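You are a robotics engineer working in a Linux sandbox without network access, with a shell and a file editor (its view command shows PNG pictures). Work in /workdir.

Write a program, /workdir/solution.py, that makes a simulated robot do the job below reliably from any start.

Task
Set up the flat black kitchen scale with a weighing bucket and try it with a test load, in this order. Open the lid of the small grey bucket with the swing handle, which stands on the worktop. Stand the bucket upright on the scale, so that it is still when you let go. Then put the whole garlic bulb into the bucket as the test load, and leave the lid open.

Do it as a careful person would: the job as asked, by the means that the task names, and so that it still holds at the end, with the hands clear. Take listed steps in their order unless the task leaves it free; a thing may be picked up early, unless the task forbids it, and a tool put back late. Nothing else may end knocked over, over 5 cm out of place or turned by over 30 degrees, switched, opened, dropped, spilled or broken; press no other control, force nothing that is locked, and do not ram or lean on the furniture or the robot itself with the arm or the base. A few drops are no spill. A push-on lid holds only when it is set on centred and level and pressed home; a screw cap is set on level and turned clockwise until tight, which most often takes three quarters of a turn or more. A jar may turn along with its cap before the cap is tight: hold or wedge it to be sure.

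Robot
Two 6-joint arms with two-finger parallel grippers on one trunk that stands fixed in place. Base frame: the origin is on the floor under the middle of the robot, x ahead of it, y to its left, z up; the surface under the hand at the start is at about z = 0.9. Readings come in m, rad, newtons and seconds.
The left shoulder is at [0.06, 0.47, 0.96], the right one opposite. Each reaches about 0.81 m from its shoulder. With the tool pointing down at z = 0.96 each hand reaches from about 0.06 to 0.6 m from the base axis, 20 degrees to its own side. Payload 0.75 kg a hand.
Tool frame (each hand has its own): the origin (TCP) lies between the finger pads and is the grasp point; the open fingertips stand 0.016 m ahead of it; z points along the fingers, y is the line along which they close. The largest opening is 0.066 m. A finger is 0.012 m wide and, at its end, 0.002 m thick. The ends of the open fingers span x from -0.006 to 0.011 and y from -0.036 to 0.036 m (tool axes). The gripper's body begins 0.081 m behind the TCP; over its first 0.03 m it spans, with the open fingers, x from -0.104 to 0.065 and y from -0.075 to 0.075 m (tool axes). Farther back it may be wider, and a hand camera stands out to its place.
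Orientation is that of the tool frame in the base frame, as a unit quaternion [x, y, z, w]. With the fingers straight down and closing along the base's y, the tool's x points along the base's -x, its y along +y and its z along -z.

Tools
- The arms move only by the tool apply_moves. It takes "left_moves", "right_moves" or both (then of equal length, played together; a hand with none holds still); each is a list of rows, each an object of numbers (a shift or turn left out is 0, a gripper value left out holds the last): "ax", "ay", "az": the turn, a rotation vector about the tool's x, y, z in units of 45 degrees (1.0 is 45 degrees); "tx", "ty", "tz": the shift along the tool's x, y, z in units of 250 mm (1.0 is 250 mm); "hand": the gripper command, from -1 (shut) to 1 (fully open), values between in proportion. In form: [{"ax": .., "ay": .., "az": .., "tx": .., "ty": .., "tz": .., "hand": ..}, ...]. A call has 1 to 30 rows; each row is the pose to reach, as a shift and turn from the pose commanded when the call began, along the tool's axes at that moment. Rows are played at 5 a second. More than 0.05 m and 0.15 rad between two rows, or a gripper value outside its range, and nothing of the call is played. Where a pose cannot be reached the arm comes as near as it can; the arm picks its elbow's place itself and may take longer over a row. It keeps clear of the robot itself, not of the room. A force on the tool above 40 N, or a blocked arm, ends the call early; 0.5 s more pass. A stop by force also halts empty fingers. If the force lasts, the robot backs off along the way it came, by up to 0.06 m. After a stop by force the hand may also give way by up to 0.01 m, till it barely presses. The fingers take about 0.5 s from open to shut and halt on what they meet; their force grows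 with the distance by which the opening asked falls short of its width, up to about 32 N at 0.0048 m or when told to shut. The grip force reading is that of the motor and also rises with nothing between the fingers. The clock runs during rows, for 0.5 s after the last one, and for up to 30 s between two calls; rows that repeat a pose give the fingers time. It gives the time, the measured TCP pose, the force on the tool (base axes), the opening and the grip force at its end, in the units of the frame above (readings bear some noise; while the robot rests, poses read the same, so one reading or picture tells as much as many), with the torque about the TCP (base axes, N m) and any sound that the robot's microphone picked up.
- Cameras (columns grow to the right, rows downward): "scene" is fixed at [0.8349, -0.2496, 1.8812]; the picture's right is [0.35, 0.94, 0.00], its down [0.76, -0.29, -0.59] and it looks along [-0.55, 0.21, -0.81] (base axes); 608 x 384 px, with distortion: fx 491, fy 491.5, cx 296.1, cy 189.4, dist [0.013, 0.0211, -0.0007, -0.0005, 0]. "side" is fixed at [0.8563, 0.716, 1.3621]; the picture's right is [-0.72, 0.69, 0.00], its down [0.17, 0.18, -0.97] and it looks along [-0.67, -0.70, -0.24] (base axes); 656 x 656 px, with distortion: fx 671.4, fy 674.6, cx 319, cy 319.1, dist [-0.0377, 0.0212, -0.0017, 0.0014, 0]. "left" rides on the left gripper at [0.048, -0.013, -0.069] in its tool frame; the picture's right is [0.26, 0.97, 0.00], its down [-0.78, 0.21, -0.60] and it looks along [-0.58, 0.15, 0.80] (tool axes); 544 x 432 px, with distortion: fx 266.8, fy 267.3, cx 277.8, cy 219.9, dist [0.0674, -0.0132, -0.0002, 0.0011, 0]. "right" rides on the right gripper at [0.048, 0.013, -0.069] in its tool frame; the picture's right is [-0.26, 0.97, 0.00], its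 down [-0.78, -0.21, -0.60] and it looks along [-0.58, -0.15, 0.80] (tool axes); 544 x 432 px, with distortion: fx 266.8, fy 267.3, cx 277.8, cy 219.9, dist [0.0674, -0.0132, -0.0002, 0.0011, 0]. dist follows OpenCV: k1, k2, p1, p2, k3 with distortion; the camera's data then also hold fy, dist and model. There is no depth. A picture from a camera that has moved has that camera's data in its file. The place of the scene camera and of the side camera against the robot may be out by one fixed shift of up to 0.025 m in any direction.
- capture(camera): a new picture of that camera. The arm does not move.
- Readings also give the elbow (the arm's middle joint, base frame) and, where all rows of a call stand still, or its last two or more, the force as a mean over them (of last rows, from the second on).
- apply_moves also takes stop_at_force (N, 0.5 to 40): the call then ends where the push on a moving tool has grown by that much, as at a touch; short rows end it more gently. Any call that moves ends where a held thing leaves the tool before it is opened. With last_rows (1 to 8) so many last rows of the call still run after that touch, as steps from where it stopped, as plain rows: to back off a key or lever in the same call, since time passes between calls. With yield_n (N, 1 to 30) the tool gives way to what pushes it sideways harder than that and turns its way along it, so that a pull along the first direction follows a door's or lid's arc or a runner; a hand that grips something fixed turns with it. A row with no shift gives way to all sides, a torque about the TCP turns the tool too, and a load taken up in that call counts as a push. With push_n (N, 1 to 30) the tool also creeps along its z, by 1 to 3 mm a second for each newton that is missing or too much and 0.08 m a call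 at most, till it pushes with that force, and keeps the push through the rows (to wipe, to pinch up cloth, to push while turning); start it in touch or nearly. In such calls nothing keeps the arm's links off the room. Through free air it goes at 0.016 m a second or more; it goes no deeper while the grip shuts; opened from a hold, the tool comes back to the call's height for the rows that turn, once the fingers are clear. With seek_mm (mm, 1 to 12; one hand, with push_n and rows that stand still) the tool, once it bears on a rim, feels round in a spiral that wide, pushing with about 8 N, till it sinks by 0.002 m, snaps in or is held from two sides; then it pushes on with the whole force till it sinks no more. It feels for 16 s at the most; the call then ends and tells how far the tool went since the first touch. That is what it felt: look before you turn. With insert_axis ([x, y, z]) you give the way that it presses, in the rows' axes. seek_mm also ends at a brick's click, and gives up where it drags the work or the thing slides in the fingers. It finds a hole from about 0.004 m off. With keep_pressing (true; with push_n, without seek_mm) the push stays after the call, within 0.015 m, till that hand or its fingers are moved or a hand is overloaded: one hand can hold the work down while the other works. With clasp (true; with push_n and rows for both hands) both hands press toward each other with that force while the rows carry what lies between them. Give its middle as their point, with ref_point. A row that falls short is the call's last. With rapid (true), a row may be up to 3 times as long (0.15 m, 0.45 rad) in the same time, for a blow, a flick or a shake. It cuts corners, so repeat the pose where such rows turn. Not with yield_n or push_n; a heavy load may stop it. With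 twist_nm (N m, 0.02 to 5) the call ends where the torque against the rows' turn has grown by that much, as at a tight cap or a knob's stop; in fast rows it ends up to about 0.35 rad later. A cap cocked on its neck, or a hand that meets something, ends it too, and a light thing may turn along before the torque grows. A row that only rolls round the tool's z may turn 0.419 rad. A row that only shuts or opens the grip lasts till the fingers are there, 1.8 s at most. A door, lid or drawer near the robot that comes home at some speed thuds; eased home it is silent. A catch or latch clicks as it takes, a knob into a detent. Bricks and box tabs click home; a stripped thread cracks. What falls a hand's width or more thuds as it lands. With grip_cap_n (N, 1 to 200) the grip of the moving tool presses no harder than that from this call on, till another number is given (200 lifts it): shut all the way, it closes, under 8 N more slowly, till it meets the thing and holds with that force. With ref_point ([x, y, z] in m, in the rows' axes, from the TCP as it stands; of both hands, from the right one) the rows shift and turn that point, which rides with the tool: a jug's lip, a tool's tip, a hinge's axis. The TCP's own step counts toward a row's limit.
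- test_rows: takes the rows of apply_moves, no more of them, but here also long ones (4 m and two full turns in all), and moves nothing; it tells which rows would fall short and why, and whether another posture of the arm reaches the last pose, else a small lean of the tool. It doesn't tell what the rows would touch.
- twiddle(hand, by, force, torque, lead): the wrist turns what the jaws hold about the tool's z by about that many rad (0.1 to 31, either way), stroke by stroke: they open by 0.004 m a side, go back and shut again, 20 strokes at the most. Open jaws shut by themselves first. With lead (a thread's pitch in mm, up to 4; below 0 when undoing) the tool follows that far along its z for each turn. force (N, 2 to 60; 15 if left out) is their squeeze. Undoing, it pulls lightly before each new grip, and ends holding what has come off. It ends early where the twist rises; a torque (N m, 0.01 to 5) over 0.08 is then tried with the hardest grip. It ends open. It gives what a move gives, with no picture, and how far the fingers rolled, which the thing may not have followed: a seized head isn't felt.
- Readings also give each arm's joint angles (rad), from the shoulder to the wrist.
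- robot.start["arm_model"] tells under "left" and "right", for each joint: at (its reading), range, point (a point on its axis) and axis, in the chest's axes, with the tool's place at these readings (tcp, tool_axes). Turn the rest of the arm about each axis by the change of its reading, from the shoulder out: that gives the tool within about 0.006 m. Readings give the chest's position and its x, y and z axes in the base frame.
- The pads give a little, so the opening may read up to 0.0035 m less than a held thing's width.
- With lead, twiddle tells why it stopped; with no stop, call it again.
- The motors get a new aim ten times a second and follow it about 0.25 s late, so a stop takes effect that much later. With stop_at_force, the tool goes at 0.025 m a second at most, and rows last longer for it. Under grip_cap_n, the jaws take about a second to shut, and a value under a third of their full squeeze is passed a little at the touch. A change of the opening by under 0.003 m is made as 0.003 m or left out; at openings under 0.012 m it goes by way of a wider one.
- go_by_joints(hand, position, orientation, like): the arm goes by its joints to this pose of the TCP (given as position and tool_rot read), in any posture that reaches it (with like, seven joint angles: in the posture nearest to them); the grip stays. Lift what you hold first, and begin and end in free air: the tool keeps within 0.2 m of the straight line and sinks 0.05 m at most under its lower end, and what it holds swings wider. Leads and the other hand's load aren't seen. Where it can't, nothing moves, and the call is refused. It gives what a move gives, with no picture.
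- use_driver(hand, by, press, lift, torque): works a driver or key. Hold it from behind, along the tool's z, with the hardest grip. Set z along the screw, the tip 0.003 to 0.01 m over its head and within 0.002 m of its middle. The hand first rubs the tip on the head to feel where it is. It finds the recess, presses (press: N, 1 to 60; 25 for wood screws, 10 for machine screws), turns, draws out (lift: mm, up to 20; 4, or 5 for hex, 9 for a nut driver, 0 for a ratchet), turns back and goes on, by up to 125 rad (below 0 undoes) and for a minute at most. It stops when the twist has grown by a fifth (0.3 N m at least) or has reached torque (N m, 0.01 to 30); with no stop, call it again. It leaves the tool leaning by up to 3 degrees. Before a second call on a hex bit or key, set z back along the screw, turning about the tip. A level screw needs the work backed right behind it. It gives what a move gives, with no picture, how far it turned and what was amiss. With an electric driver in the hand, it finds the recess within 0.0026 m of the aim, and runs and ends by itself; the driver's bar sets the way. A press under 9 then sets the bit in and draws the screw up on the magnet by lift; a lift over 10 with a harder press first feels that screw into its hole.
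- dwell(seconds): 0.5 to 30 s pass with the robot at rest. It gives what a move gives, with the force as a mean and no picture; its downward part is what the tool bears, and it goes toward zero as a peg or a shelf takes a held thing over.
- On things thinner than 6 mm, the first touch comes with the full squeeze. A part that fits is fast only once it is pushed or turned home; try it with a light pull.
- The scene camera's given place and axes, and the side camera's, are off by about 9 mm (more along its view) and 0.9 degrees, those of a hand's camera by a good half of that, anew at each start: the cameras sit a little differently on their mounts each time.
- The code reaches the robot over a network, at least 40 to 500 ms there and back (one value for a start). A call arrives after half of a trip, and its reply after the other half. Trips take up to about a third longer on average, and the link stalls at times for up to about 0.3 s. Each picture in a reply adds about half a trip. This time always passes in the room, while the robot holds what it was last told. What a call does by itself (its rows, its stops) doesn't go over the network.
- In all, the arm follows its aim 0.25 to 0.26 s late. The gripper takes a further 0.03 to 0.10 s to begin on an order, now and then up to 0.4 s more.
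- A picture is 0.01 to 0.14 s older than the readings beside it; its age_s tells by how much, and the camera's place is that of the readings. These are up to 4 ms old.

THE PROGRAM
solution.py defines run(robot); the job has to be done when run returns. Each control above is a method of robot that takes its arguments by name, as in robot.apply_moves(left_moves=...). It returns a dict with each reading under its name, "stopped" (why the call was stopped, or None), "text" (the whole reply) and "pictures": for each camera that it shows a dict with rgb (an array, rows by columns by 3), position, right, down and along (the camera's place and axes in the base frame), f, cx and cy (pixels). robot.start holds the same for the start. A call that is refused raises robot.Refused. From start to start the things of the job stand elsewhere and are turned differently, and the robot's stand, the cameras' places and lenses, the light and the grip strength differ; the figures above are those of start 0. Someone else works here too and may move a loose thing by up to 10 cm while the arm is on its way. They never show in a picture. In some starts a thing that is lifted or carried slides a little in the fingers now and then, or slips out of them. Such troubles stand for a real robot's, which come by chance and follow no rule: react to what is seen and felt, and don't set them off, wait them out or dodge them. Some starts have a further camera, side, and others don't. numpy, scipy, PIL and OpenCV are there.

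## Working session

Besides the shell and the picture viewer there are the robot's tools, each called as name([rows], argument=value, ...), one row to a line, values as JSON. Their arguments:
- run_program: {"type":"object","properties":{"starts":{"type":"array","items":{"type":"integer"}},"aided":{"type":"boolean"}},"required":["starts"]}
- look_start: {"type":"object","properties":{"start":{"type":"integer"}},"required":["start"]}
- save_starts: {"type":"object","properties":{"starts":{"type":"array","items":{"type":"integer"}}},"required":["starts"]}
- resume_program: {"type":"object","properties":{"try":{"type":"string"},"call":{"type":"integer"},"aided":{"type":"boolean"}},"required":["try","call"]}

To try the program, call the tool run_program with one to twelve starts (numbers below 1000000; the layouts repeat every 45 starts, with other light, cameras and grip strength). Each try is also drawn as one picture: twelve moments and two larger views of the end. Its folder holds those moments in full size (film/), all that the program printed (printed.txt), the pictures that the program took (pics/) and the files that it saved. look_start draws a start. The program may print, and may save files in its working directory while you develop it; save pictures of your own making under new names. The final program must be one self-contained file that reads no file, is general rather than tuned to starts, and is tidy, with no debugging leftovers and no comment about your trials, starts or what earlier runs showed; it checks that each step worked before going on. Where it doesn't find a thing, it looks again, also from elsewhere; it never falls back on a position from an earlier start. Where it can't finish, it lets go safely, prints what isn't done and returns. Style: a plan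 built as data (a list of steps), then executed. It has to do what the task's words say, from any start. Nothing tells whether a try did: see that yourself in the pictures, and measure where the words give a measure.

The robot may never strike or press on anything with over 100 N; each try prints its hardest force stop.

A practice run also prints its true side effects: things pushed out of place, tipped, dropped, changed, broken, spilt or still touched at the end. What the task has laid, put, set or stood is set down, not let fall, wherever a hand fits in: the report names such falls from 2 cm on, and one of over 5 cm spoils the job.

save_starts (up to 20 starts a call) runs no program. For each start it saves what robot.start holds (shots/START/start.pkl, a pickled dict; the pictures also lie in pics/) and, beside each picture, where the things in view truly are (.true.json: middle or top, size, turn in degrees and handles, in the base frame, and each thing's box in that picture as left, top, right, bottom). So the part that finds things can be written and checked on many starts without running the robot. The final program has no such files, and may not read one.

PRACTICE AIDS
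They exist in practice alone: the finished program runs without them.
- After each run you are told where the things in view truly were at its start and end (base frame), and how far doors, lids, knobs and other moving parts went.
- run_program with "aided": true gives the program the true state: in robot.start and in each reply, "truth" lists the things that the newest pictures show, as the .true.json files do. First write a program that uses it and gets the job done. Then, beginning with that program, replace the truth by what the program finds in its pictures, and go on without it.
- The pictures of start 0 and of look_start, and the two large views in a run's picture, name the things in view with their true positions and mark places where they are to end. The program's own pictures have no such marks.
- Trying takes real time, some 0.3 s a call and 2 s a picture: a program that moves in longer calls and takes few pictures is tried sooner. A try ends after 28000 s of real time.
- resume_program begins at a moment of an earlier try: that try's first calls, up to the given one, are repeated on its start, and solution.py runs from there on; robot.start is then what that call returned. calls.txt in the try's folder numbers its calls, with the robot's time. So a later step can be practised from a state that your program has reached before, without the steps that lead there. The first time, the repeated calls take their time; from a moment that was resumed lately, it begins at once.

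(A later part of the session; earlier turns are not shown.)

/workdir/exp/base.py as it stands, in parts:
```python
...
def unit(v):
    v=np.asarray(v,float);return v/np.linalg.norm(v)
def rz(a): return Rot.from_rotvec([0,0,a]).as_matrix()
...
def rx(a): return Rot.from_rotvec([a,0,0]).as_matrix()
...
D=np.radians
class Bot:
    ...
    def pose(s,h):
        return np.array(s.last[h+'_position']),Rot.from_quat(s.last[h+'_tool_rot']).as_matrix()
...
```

View /workdir/view/a.png

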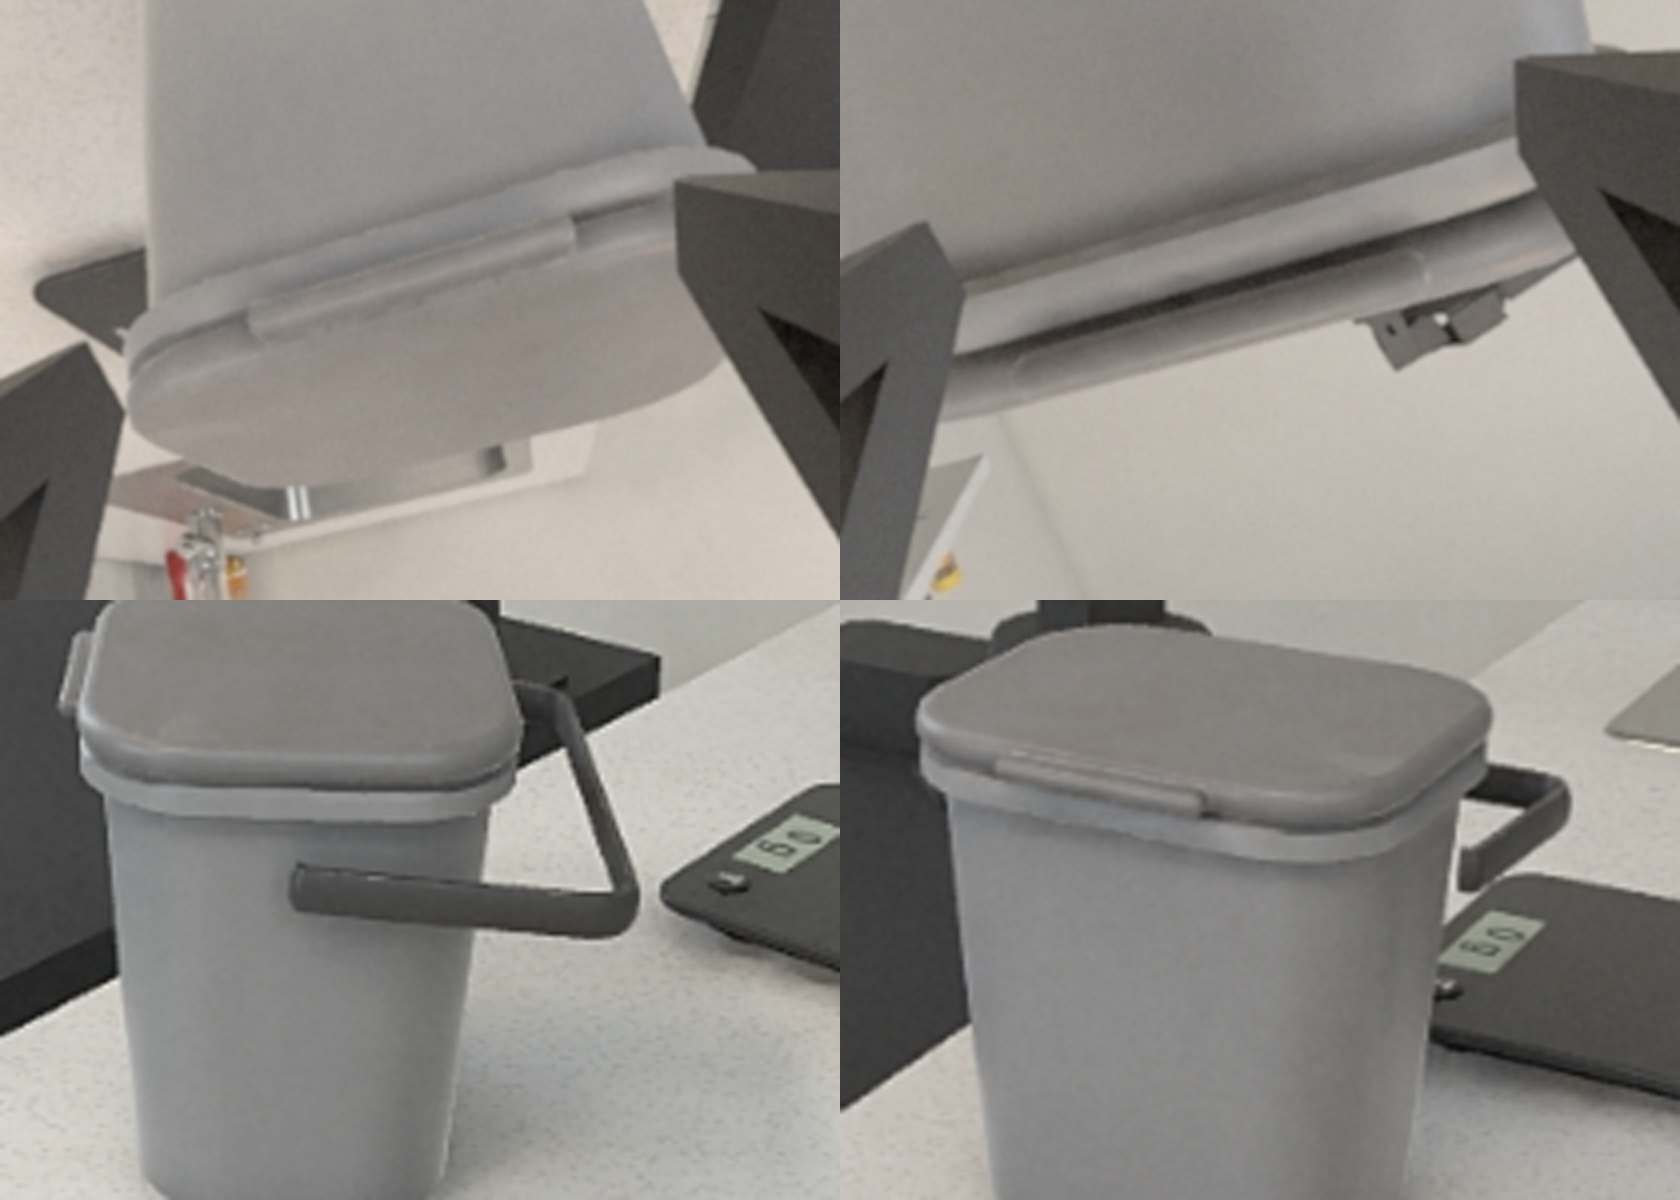

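```bash
cd /workdir; cat > exp/vis.py <<'E'
from scipy.spatial import ConvexHull
from scipy.ndimage import map_coordinates
def turn(v): return cv2.Rodrigues(np.asarray(v,float))[0]
def frame(R=None,p=(0,0,0)):
    T=np.eye(4);T[:3,3]=p
    if R is not None: T[:3,:3]=R
    return T
def carry(T,P): return P@T[:3,:3].T+T[:3,3]
inv=np.linalg.inv
class View:
    def __init__(s,pic):
        s.rgb=pic['rgb'];s.pose=frame(np.column_stack([pic['right'],pic['down'],pic['along']]),pic['position'])
        u,_,vt=np.linalg.svd(s.pose[:3,:3]);s.pose[:3,:3]=u@vt
        s.f=np.array([pic['f'],pic.get('fy',pic['f'])]);s.c=np.array([pic['cx'],pic['cy']]);s.dist=np.array(pic.get('dist',np.zeros(5)),float)
        s.tone=np.log(s.rgb.astype(np.float32).mean(2)+25);s.soft=cv2.GaussianBlur(s.tone,(0,0),0.7)
        s.free=np.ones(s.tone.shape,np.uint8)
    def pixels(s,P):
        xy=np.clip(P[...,:2]/np.maximum(P[...,2:],0.005),-1.6,1.6);x,y=xy[...,0],xy[...,1];r=x*x+y*y;k1,k2,p1,p2,k3=s.dist
        g=1+r*(k1+r*(k2+r*k3))
        return np.stack([x*g+2*p1*x*y+p2*(r+2*x*x),y*g+p1*(r+2*y*y)+2*p2*x*y],-1)*s.f+s.c
    def usable(s,px,m=3):
        H,W=s.tone.shape;ok=(px[...,0]>m)&(px[...,0]<W-1-m)&(px[...,1]>m)&(px[...,1]<H-1-m)
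        i=np.round(px).astype(int);return ok&(s.free[np.clip(i[...,1],0,H-1),np.clip(i[...,0],0,W-1)]>0)
    def profiles(s,px,n,reach):
        d=np.arange(-reach-1,reach+1.01,0.5);t=n[:,::-1]*[-1,1]
        q=px[:,None,None]+d[None,:,None,None]*n[:,None,None]+np.array([-1.5,0,1.5])[None,None,:,None]*t[:,None,None]
        q=q.reshape(len(px),-1,2).astype(np.float32)
        v=cv2.remap(s.soft,q[...,0],q[...,1],cv2.INTER_LINEAR,borderMode=cv2.BORDER_REPLICATE).reshape(len(px),len(d),3).mean(2)
        g=v[:,2:]-v[:,:-2];d=d[1:-1]
        return d,g*s.usable(px[:,None]+d[None,:,None]*n[:,None],1)
def ring(a,b,r,z,n=6,y0=0):
    t=np.linspace(0,np.pi/2,n);o=[]
    for k,(sx,sy) in enumerate([(1,1),(-1,1),(-1,-1),(1,-1)]):
        o.append(np.c_[sx*(a-r)+r*np.cos(t+k*np.pi/2),y0+sy*(b-r)+r*np.sin(t+k*np.pi/2),np.full(n,z)])
    return np.vstack(o)
def planes(V):
    e=ConvexHull(V).equations;return e[np.unique(np.round(e,3),axis=0,return_index=True)[1]]
def hidden(eye,P,E,shrink=0.0007):
    a=E[:,:3]@eye+E[:,3]+shrink;b=(P-eye)@E[:,:3].T
    t=-a/np.where(np.abs(b)<1e-9,1e-9,b)
    lo=np.where(b<0,t,0).max(1);hi=np.where(b>=0,t,1).min(1)
    return lo<np.minimum(hi,1)
def outline(view,T,parts,E,gap=5):
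    "returns index pairs, weights"
    eye=inv(T)[:3,3];out=[];base=0
    for k,V in enumerate(parts):
        C=carry(T,V)
        if C[:,2].min()>0.008:
            xy=(C[:,:2]/C[:,2:]).astype(np.float32);h=cv2.convexHull(xy,returnPoints=False)[:,0];h=np.r_[h,h[0]]
            L=np.r_[0,np.cumsum(np.linalg.norm(np.diff(xy[h],axis=0),axis=1))]*view.f[0]
            at=np.arange(gap/2,min(L[-1],4000),gap);j=np.searchsorted(L,at)-1;w=(at-L[j])/(L[j+1]-L[j])
            za,zb=C[h[j],2],C[h[j+1],2];w=w*za/(w*za+(1-w)*zb)
            out.append(np.c_[h[j]+base,h[j+1]+base,w,np.full(len(j),k)])
        base+=len(V)
    if not out: return np.zeros((0,4))
    S=np.vstack(out);A=np.vstack(parts);P=pts(A,S);ok=view.usable(view.pixels(carry(T,P)))
    S,P=S[ok],P[ok];ok=np.ones(len(S),bool)
    for k,e in enumerate(E): ok&=~(hidden(eye,P,e)&(S[:,3]!=k))
    return S[ok]
def pts(A,S,d=0):
    a,b=A[S[:,0].astype(int)],A[S[:,1].astype(int)];return a+(b-a)*(S[:,2:3]+d)
def normals(view,T,A,S):
    px=view.pixels(carry(T,pts(A,S)));t=view.pixels(carry(T,pts(A,S,0.01)))-px;t/=np.linalg.norm(t,axis=1,keepdims=True)+1e-12
    return px,t[:,::-1]*[1,-1]
def peaks(d,g,pol):
    m=np.where(pol[:,None]==0,np.abs(g),np.maximum(g*pol[:,None],0))
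    top=(m[:,1:-1]>=m[:,:-2])&(m[:,1:-1]>m[:,2:])
    den=m[:,:-2]-2*m[:,1:-1]+m[:,2:]
    at=d[1:-1]+0.25*(m[:,:-2]-m[:,2:])/np.where(den<-1e-9,den,-1)*top
    x=m[:,1:-1]**2
    return at,top*x/(x+0.03**2)
def assign(at,st,cur,sig):
    w=st*np.exp(-0.5*((at-cur[:,None])/sig)**2);W=w.sum(1)
    return (w*at).sum(1)/(W+1e-9)-cur,W/(W+0.3),W
def moved(T,x): return T@frame(turn(x[3:]),x[:3])
def jac(view,T,P,n):
    p0=view.pixels(carry(T,P))
    return np.stack([((view.pixels(carry(moved(T,e*1e-5),P))-p0)*n).sum(1)/1e-5 for e in np.eye(6)],1)
def fit(view,T,parts,E,pol,sigs=(8,5,3,2,1.3,1),prior=(.03,.03,.03,.06,.06,.06)):
    A=np.vstack(parts);T0=T;L=np.diag(1/np.array(prior)**2)
    for sig in sigs:
        S=outline(view,T,parts,E)
        if len(S)<10: return T,0,S
        px,n=normals(view,T,A,S);at,st=peaks(*view.profiles(px,n,np.ceil(2.5*sig+1)),pol[S[:,3].astype(int)])
        J=jac(view,T,pts(A,S),n);x=np.zeros(6);Dl=inv(T0)@T;x0=np.r_[Dl[:3,3],cv2.Rodrigues(Dl[:3,:3])[0][:,0]]
        for _ in range(6):
            r,w,W=assign(at,st,J@x,sig);w=w/(sig*sig*4)
            x+=np.linalg.solve(J.T@(J*w[:,None])+L,J.T@(w*r)-L@(x+x0))
        T=moved(T,x)
    return T,np.minimum(W,1).mean(),S
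def draw(view,T,parts,E,k=3,im=None,col=(0,255,0)):
    if im is None: im=cv2.resize(view.rgb[:,:,::-1],None,fx=k,fy=k,interpolation=cv2.INTER_CUBIC)
    S=outline(view,T,parts,E,gap=3);px=view.pixels(carry(T,pts(np.vstack(parts),S)))
    for p in px: cv2.circle(im,tuple(np.round((p+0.5)*k-0.5).astype(int)),1 if k>1 else 0,col,-1)
    return im,px
CP=dict(fa=.067,fb=.054,fr=.028,wa=.080,wb=.067,wr=.033,ba=.083,bb=.070,br=.036,b0=.148,b1=.157,la=.084,lb=.071,lr=.036,l0=.160,l1=.171,ch=.004,ta=.033,tb=.079,t0=.160,t1=.167,hx=.088,ht=.002,hw=.007,hy=.101,hr=.016,h0=.008,hz=.13,ly=.001)
def caddy(c):
    "x along the hinge, y toward the tab, z up from the foot"
    g=type('G',(),c)
    body=np.vstack([ring(g.fa,g.fb,g.fr,.001),ring(g.wa,g.wb,g.wr,g.b0)])
    band=np.vstack([ring(g.ba,g.bb,g.br,g.b0),ring(g.ba,g.bb,g.br,g.b1)])
    lid=np.vstack([ring(g.la-i*g.ch,g.lb-i*g.ch,g.lr-i*g.ch,z,y0=g.ly) for i,z in((1,g.l0),(0,g.l0+g.ch),(0,g.l1-g.ch),(.3,g.l1-.3*g.ch),(1,g.l1))])
    tab=np.array([[x,y,z] for x in(-g.ta,g.ta) for y,z in((.070,g.t0),(.070,g.t1),(g.tb-.002,g.t0),(g.tb-.002,g.t1),(g.tb,g.t0+.002),(g.tb,g.t1-.002))])
    H=frame(rx(D(4)),(0,0,g.hz));hs=[]
    def sec(x,y,a): return np.array([[x+s*g.ht*np.cos(a),y-s*g.ht*np.sin(a),z] for s in(-1,1) for z in(-g.hw,g.hw)])
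    arc=[sec(g.hx-g.hr+g.hr*np.cos(a),-g.hy+g.hr-g.hr*np.sin(a),a) for a in np.linspace(0,np.pi/2,3)]
    half=[sec(g.hx,g.h0,0)]+arc;allv=half+[v*[-1,1,1] for v in half[::-1]]
    hs=[carry(H,np.vstack(allv[i:i+2])) for i in range(7)]
    return [body,band,lid,tab]+hs
CPOL=np.array([0,0,0,0]+[0]*7)
def true_caddy(T):
    c=T['food waste caddy'];return frame(rz(D(c['yaw']+180)),[c['centre'][0],c['centre'][1],0.9])
E
cat > tools/lib.py <<'E'
exec(open('/workdir/exp/base.py').read());exec(open('/workdir/exp/vis.py').read())
import json,glob,sys
def shot(s):
    d=pickle.load(open(f'/workdir/shots/{s}/start.pkl','rb'));T={}
    for f in glob.glob(f'/workdir/shots/{s}/pics/*.true.json'):
        for t in json.load(open(f))['things']: T.setdefault(t['name'],t)
    return d,T
def box(s,cam,name):
    for t in json.load(open(f'/workdir/shots/{s}/pics/000_{cam}.true.json'))['things']:
        if t['name']==name: return t.get('box')
def loadpic(f):
    p=json.load(open(f[:-4]+'.json'));p['rgb']=cv2.imread(f)[:,:,::-1].copy();return p
def tile(ims,cols,out='/workdir/view/a.png'):
    ims=list(ims)
    while len(ims)%cols: ims.append(np.zeros_like(ims[0]))
    cv2.imwrite(out,np.vstack([np.hstack(ims[i:i+cols]) for i in range(0,len(ims),cols)]))
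def cropto(im,px,k,size=400):
    c=(px.min(0)+px.max(0))/2*k;r=(px.max(0)-px.min(0)).max()*0.56*k
    M=np.array([[1,0,r-c[0]],[0,1,r-c[1]]])*size/(2*r);return cv2.warpAffine(im,M,(size,size),flags=cv2.INTER_AREA)
E
cat > tools/cal_caddy.py <<'E'
exec(open('/workdir/tools/lib.py').read())
c=dict(CP);parts=caddy(c);E=[planes(v) for v in parts];V=[]
for s in range(35):
    d,T=shot(s)
    for cam in('side','scene'):
        if cam=='side' and s in(18,19,25): continue
        v=View(d['pictures'][cam]);Tc=inv(v.pose)@true_caddy(T);b=box(s,cam,'food waste caddy')
        if b is None: continue
        px=v.pixels(carry(Tc,np.vstack(parts[:2])));dp=(np.array(b).reshape(2,2).mean(0)-(px.min(0)+px.max(0))/2)/v.f
        Tc=frame(turn([-dp[1],dp[0],0]))@Tc
        V.append([v,Tc,Tc,s,cam])
keys=[k for k in c if k not in('ba','bb','hz','hy')]
for it in range(7):
    parts=caddy(c);E=[planes(v) for v in parts];A=np.vstack(parts)
    dA=[(np.vstack(caddy({**c,k:c[k]+1e-5}))-A) for k in keys]
    H=np.eye(len(keys))/0.002**2;g=np.zeros(len(keys));sc=[]
    for e in V:
        v=e[0];T,q,S=fit(v,e[1],parts,E,CPOL,sigs=(3,2,1.3,1) if it==0 else (1.3,1),prior=(.02,.02,.02,.01,.01,.01));e[1]=T;sc.append(q)
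        px,n=normals(v,T,A,S);at,st=peaks(*v.profiles(px,n,5),CPOL[S[:,3].astype(int)]);r,w,W=assign(at,st,np.zeros(len(S)),1.5 if it<3 else 1)
        J=jac(v,T,pts(A,S),n);K=np.stack([((v.pixels(carry(T,pts(A+a,S)))-px)*n).sum(1)/1e-5 for a in dA],1)
        Hp=J.T@(J*w[:,None])+np.diag(1/np.array([.02,.02,.02,.01,.01,.01])**2);X=K.T@(J*w[:,None])@inv(Hp)
        H+=K.T@(K*w[:,None])-X@(J.T@(K*w[:,None]));g+=K.T@(w*r)-X@(J.T@(w*r))
    dx=np.linalg.solve(H,g)*1.3
    for k,x in zip(keys,dx): c[k]+=x
    print(np.mean(sc))
print({k:round(float(x),4) for k,x in c.items()})
print('dist ratio',np.mean([np.linalg.norm(e[1][:3,3])/np.linalg.norm(e[2][:3,3]) for e in V]))
tile([cropto(*draw(e[0],e[1],parts,E,4),4) for e in V if e[4]=='side'][:12],4)
E
time python tools/cal_caddy.py
```

```text
0.4416430503383887
0.46940431734301613
0.48760481573724795
0.5013451480360438
0.5201009130161393
0.5353560523080935
0.5483721617070637
{'fa': 0.065, 'fb': 0.0525, 'fr': 0.0357, 'wa': 0.0767, 'wb': 0.0659, 'wr': 0.0346, 'ba': 0.083, 'bb': 0.07, 'br': 0.0385, 'b0': 0.1502, 'b1': 0.1569, 'la': 0.0841, 'lb': 0.0712, 'lr': 0.0379, 'l0': 0.1576, 'l1': 0.1735, 'ch': 0.0071, 'ta': 0.0342, 'tb': 0.077, 't0': 0.1599, 't1': 0.1699, 'hx': 0.0893, 'ht': 0.0011, 'hw': 0.0064, 'hy': 0.101, 'hr': 0.016, 'h0': 0.0057, 'hz': 0.13, 'ly': 0.0015}
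dist ratio 1.0031632771545342
real	0m5.398s
user	0m5.182s
sys	0m0.393s
```

View /workdir/view/a.png

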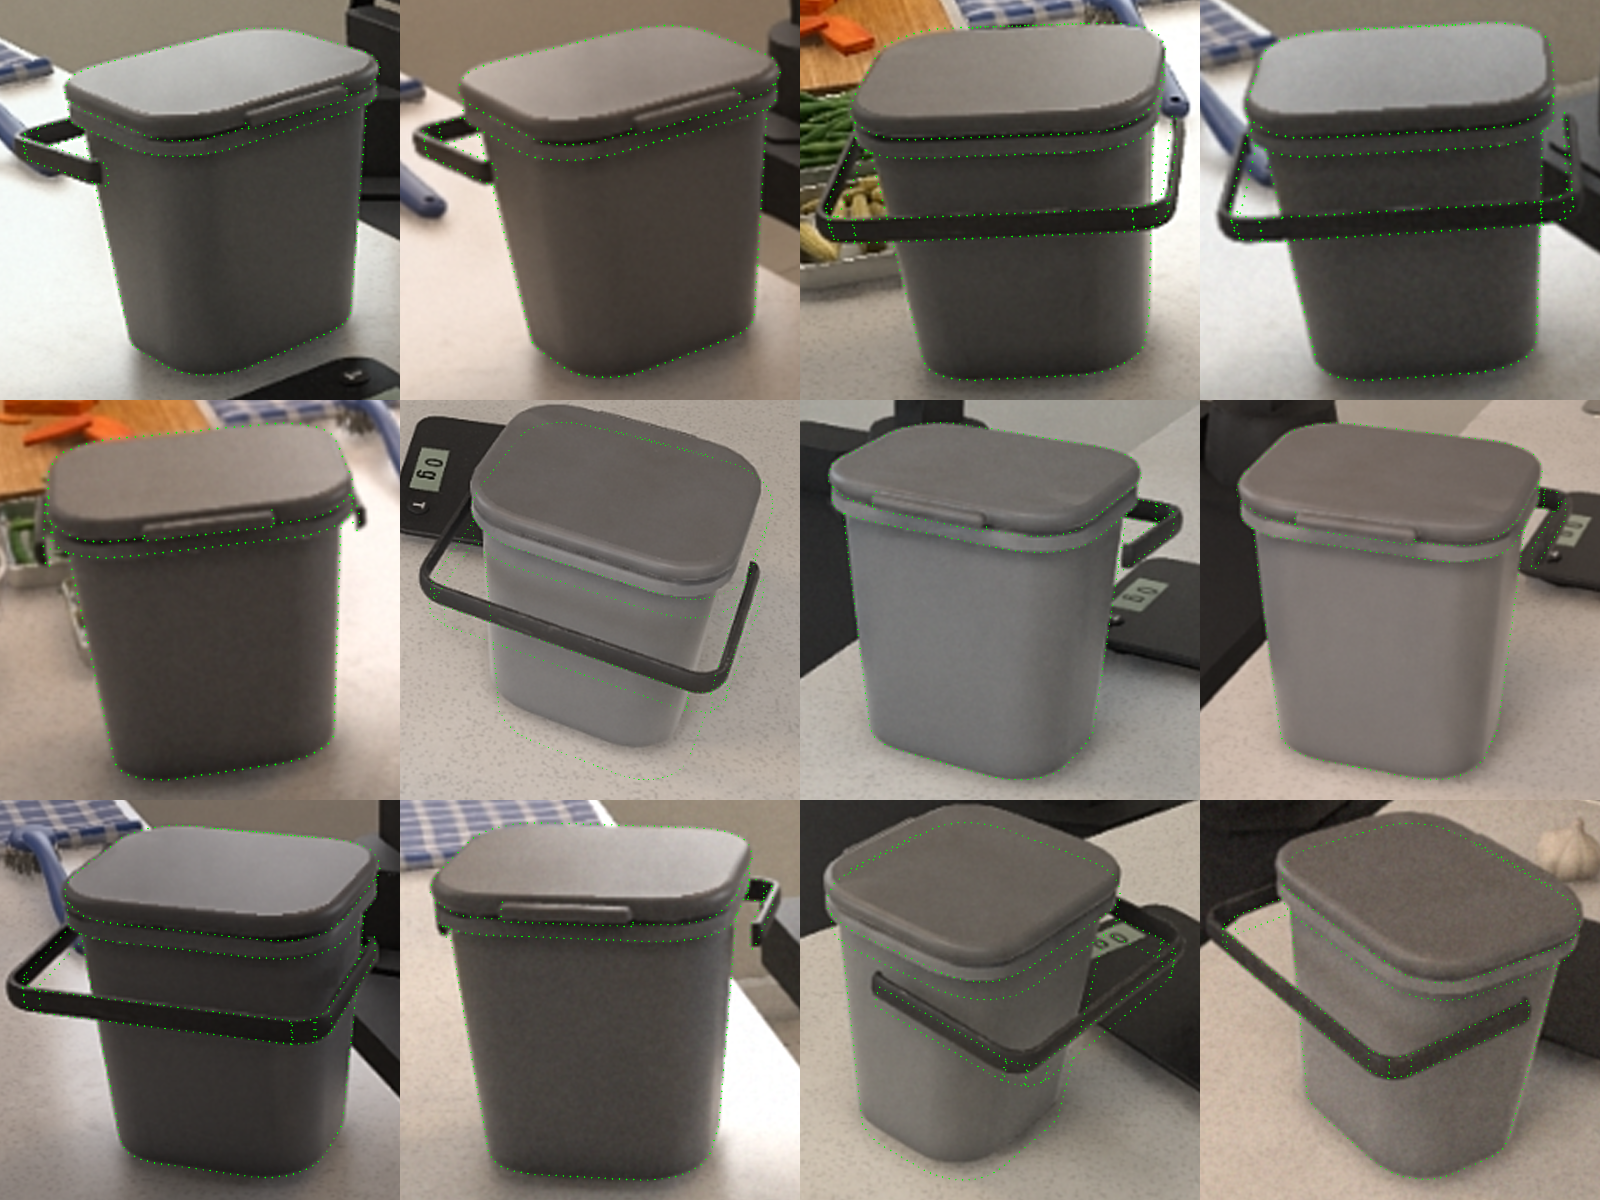

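```bash
cd /workdir; cat > tools/cal_fing.py <<'E'
exec(open('/workdir/tools/lib.py').read())
def mount(h):
    s=1 if h=='right' else -1
    a=unit([-0.578,-s*0.155,0.801]);r=unit([-s*0.259,0.966,0]);r=unit(r-a*(a@r));return frame(np.column_stack([r,np.cross(a,r),a]),[0.048,s*0.0132,-0.0695])
c=dict(xa=-.006,xb=.005,za=.016,zb=.016,xa2=-.012,ya2=0.,xc2=.018,yc2=.018,th=.002,yp=0.)
def fing(c,w=0.066):
    g=type('G',(),c);V=np.array([[g.xa2,g.ya2,-.025],[g.xa,g.yp,g.za],[g.xb,g.yp,g.zb],[g.xb,g.yp+g.th,g.zb],[g.xc2,g.yc2,-.025]])+[0,w/2,0]
    return np.vstack([V,V*[1,-1,1]])
S=np.array([[i+o,i+1+o,w,o] for o in(0,5) for i,ws in((0,np.linspace(0,.95,24)),(1,np.linspace(.2,.8,8)),(3,np.linspace(.05,.75,24))) for w in ws])
V=[];M={'left':[],'right':[]}
for s in range(35):
    d,T=shot(s)
    for h in('left','right'):
        v=View(d['pictures'][h]);M[h].append(inv(frame(Rot.from_quat(d[h+'_tool_rot']).as_matrix(),d[h+'_position']))@v.pose)
        V.append([v,inv(mount(h)),h,s])
for h in M: print(h,np.mean(M[h],0)[:3].round(4).tolist())
sg=np.where(S[:,3]==0,-1,1)
PR=np.array([.003,.003,.003,.006,.006,.006]);keys=[k for k in c if k not in('th',)]
def prior(T,h):
    X=inv(mount(h));Dl=T@mount(h)  # error in camera frame
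    return np.r_[Dl[:3,3],cv2.Rodrigues(Dl[:3,:3])[0][:,0]]
def cmove(T,x): return frame(turn(x[3:]),x[:3])@T
def cjac(v,T,P,n):
    p0=v.pixels(carry(T,P));return np.stack([((v.pixels(carry(cmove(T,e*1e-5),P))-p0)*n).sum(1)/1e-5 for e in np.eye(6)],1)
def meas(v,T,A,sig):
    px,n=normals(v,T,A,S);d,g=v.profiles(px,n,np.ceil(2.5*sig+1));g=g*sg[:,None]
    g=g/4;at,st=peaks(d,g,np.ones(len(S)));st=st*v.usable(px)[:,None];return px,n,at,st
for it in range(12):
    A=fing(c);dA=[fing({**c,k:c[k]+1e-5})-A for k in keys];H=np.eye(len(keys))/0.005**2;G=np.zeros(len(keys));sc=[]
    for e in V:
        v,T,h,s=e[:4]
        if it<6: T=inv(mount(h))
        for sig in ((20,14,10,7,5,3) if it<6 else (3,2,1.3)):
            px,n,at,st=meas(v,T,A,sig);J=cjac(v,T,pts(A,S),n);x=np.zeros(6);x0=prior(T,h);L=np.diag(1/PR**2)
            for _ in range(5):
                r,w,W=assign(at,st,J@x,sig);w=w/(sig*sig*2);x+=np.linalg.solve(J.T@(J*w[:,None])+L,J.T@(w*r)-L@(x+x0))
            T=cmove(T,x)
        e[1]=T;px,n,at,st=meas(v,T,A,sig);r,w,W=assign(at,st,np.zeros(len(S)),sig);w=w/(sig*sig*2);J=cjac(v,T,pts(A,S),n);sc.append(np.minimum(W,1).mean())
        K=np.stack([((v.pixels(carry(T,pts(A+a,S)))-px)*n).sum(1)/1e-5 for a in dA],1)
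        X=K.T@(J*w[:,None])@inv(J.T@(J*w[:,None])+L)
        H+=K.T@(K*w[:,None])-X@(J.T@(K*w[:,None]));G+=K.T@(w*r)-X@(J.T@(w*r)-L@prior(T,h))
    for k,x in zip(keys,np.linalg.solve(H,G)): c[k]+=x
    print(round(np.mean(sc),3),round(min(sc),3),round(np.sqrt((w*r*r).sum()/w.sum()),2))
print({k:round(float(x),4) for k,x in c.items()})
P=np.array([prior(e[1],e[2]) for e in V]);print(P.mean(0)*1000,P.std(0)*1000)
ims=[]
for i in list(np.argsort(sc)[:3])+[0,1,5]:
    v,T=V[i][:2];im=v.rgb[:,:,::-1].copy()
    for p in v.pixels(carry(T,pts(fing(c),S))): cv2.circle(im,tuple(np.round(p).astype(int)),1,(0,255,0),-1)
    ims.append(im[60:])
tile(ims,3)
E
time python tools/cal_fing.py
```

```text
left [[0.256, -0.7756, -0.5769, 0.0471], [0.9667, 0.2056, 0.1526, -0.0119], [0.0002, -0.5968, 0.8024, -0.071]]
right [[-0.2558, -0.7754, -0.5773, 0.0486], [0.9667, -0.2051, -0.1528, 0.014], [0.0001, -0.5972, 0.8021, -0.07]]
0.129 0.022 2.01
0.163 0.038 1.02
0.236 0.002 1.91
0.48 0.099 1.0
0.171 0.002 1.9
0.249 0.015 1.77
0.18 0.001 1.11
0.19 0.001 0.73
0.201 0.002 0.98
0.207 0.001 1.09
0.213 0.007 1.1
0.205 0.011 1.15
{'xa': 0.019, 'xb': 0.0184, 'za': -0.0267, 'zb': -0.025, 'xa2': 0.0218, 'ya2': -0.016, 'xc2': 0.037, 'yc2': -0.0132, 'th': 0.002, 'yp': -0.0153}
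[ 1.1808 -0.7075 -0.6995  0.0381  0.2405 -0.1681] [5.5431 3.2597 2.5093 0.8093 1.2632 1.2671]
real	0m8.404s
user	0m8.453s
sys	0m0.152s
```

View /workdir/view/a.png

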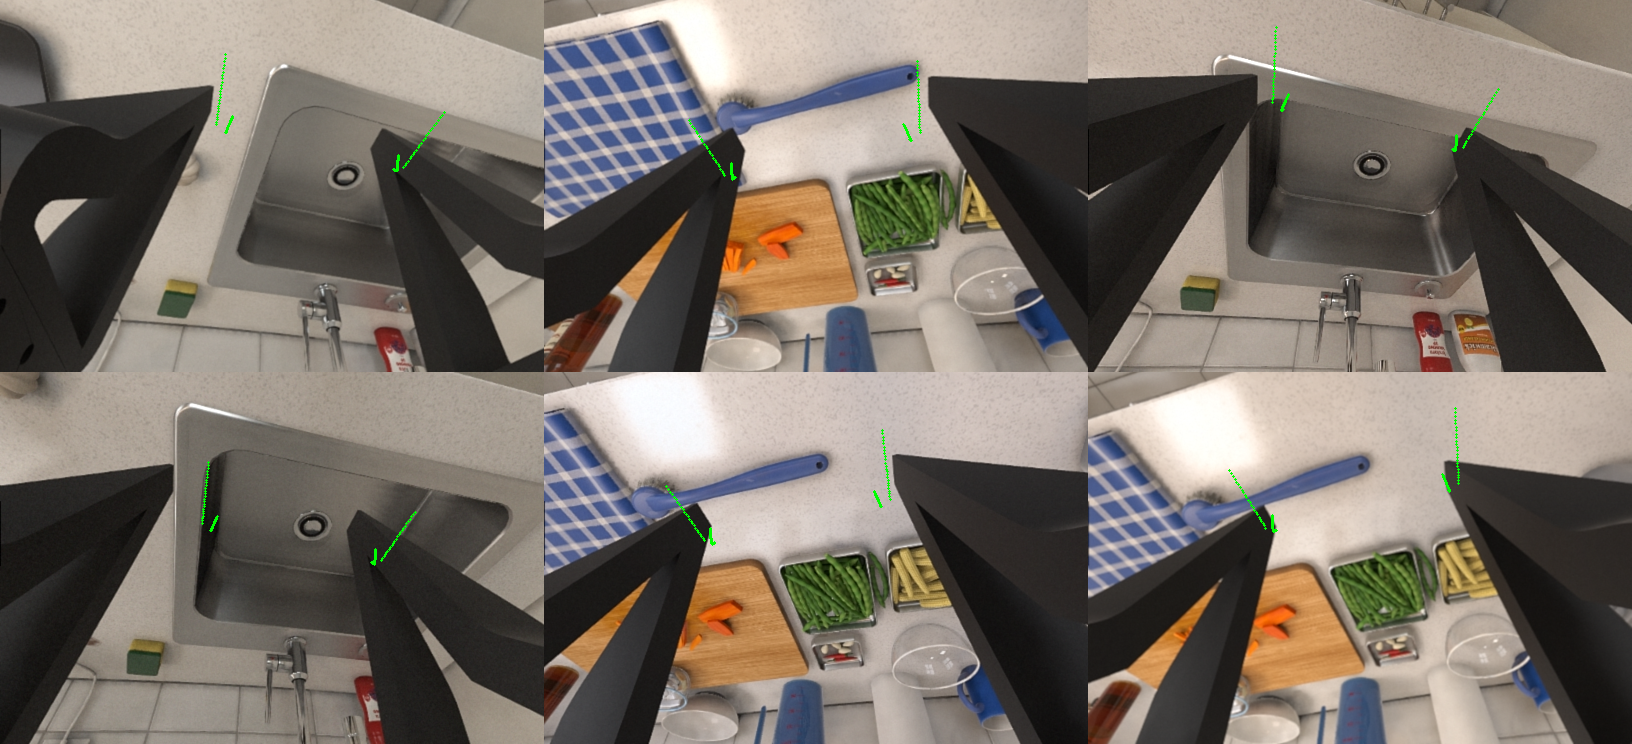

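```bash
cd /workdir; sed -i 's/sg=np.where(S\[:,3\]==0,-1,1)/sg=np.where(S[:,3]==0,1,-1)/; s/^for h in M: print.*//' tools/cal_fing.py; python tools/cal_fing.py
```

```text
0.623 0.349 2.18
0.825 0.386 0.33
0.834 0.353 0.35
0.839 0.366 0.34
0.84 0.369 0.33
0.841 0.37 0.34
0.817 0.279 0.24
0.819 0.269 0.2
0.819 0.27 0.21
0.82 0.353 0.2
0.82 0.352 0.2
0.82 0.352 0.2
{'xa': 0.0111, 'xb': 0.0184, 'za': -0.0049, 'zb': -0.005, 'xa2': 0.0039, 'ya2': -0.0057, 'xc2': 0.0229, 'yc2': 0.0017, 'th': 0.002, 'yp': -0.0077}
[ 0.0144 -0.6813 -0.5186  0.3806  0.073   0.0233] [4.0506 1.9343 4.9061 1.2391 1.4892 5.0305]
```

View /workdir/view/a.png

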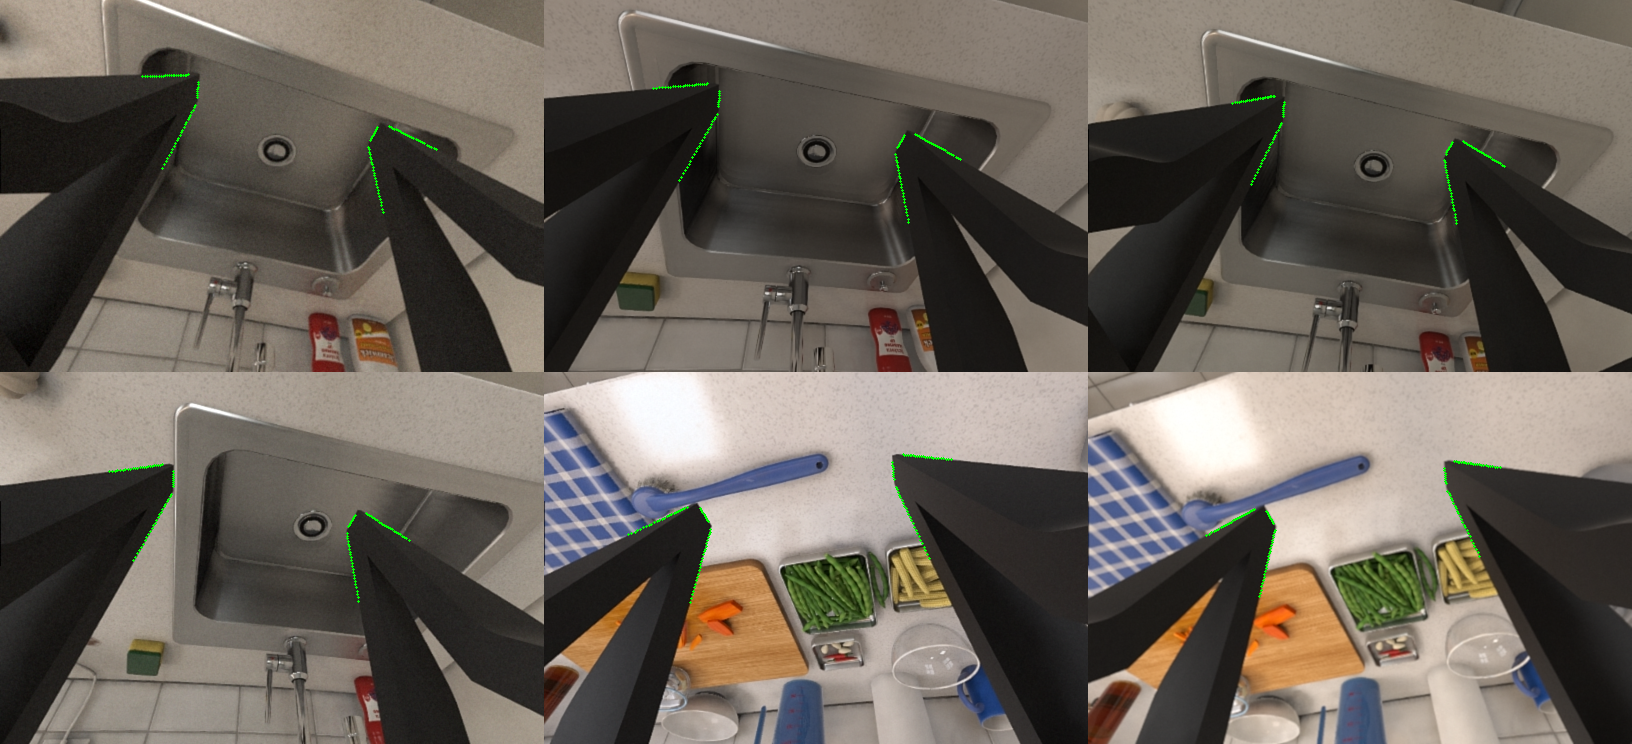

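```bash
cd /workdir; sed -i "s/if k not in('th',)/if k not in('th','za')/; s/-.025\]/-.04]/g; s/np.linspace(.05,.75,24)/np.linspace(.03,.7,24)/; s/xa2=-.012/xa2=-.02/;s/xc2=.018,yc2=.018/xc2=.012,yc2=.022/" tools/cal_fing.py; python tools/cal_fing.py | tail -3;  sed "s/if k not in('th','za')/if k not in('th','yp')/" tools/cal_fing.py > /tmp/c2.py; cp view/a.png view/b.png; python /tmp/c2.py | tail -3
```

```text
0.79 0.541 0.2
{'xa': -0.0004, 'xb': 0.0094, 'za': 0.016, 'zb': 0.0157, 'xa2': -0.02, 'ya2': 0.0054, 'xc2': 0.0213, 'yc2': 0.0246, 'th': 0.002, 'yp': 0.0002}
[ 0.0525  0.2986 -0.5567 -0.0557 -0.2103 -0.0063] [3.2503 2.5078 6.4014 2.5698 2.2062 5.311 ]
0.791 0.54 0.2
{'xa': -0.0002, 'xb': 0.0096, 'za': 0.0147, 'zb': 0.0146, 'xa2': -0.0193, 'ya2': 0.0052, 'xc2': 0.0213, 'yc2': 0.024, 'th': 0.002, 'yp': 0.0}
[ 0.0493 -0.0869 -0.0703  0.091  -0.1866  0.0039] [3.2409 2.4924 6.3615 2.5825 2.1773 5.3102]
```

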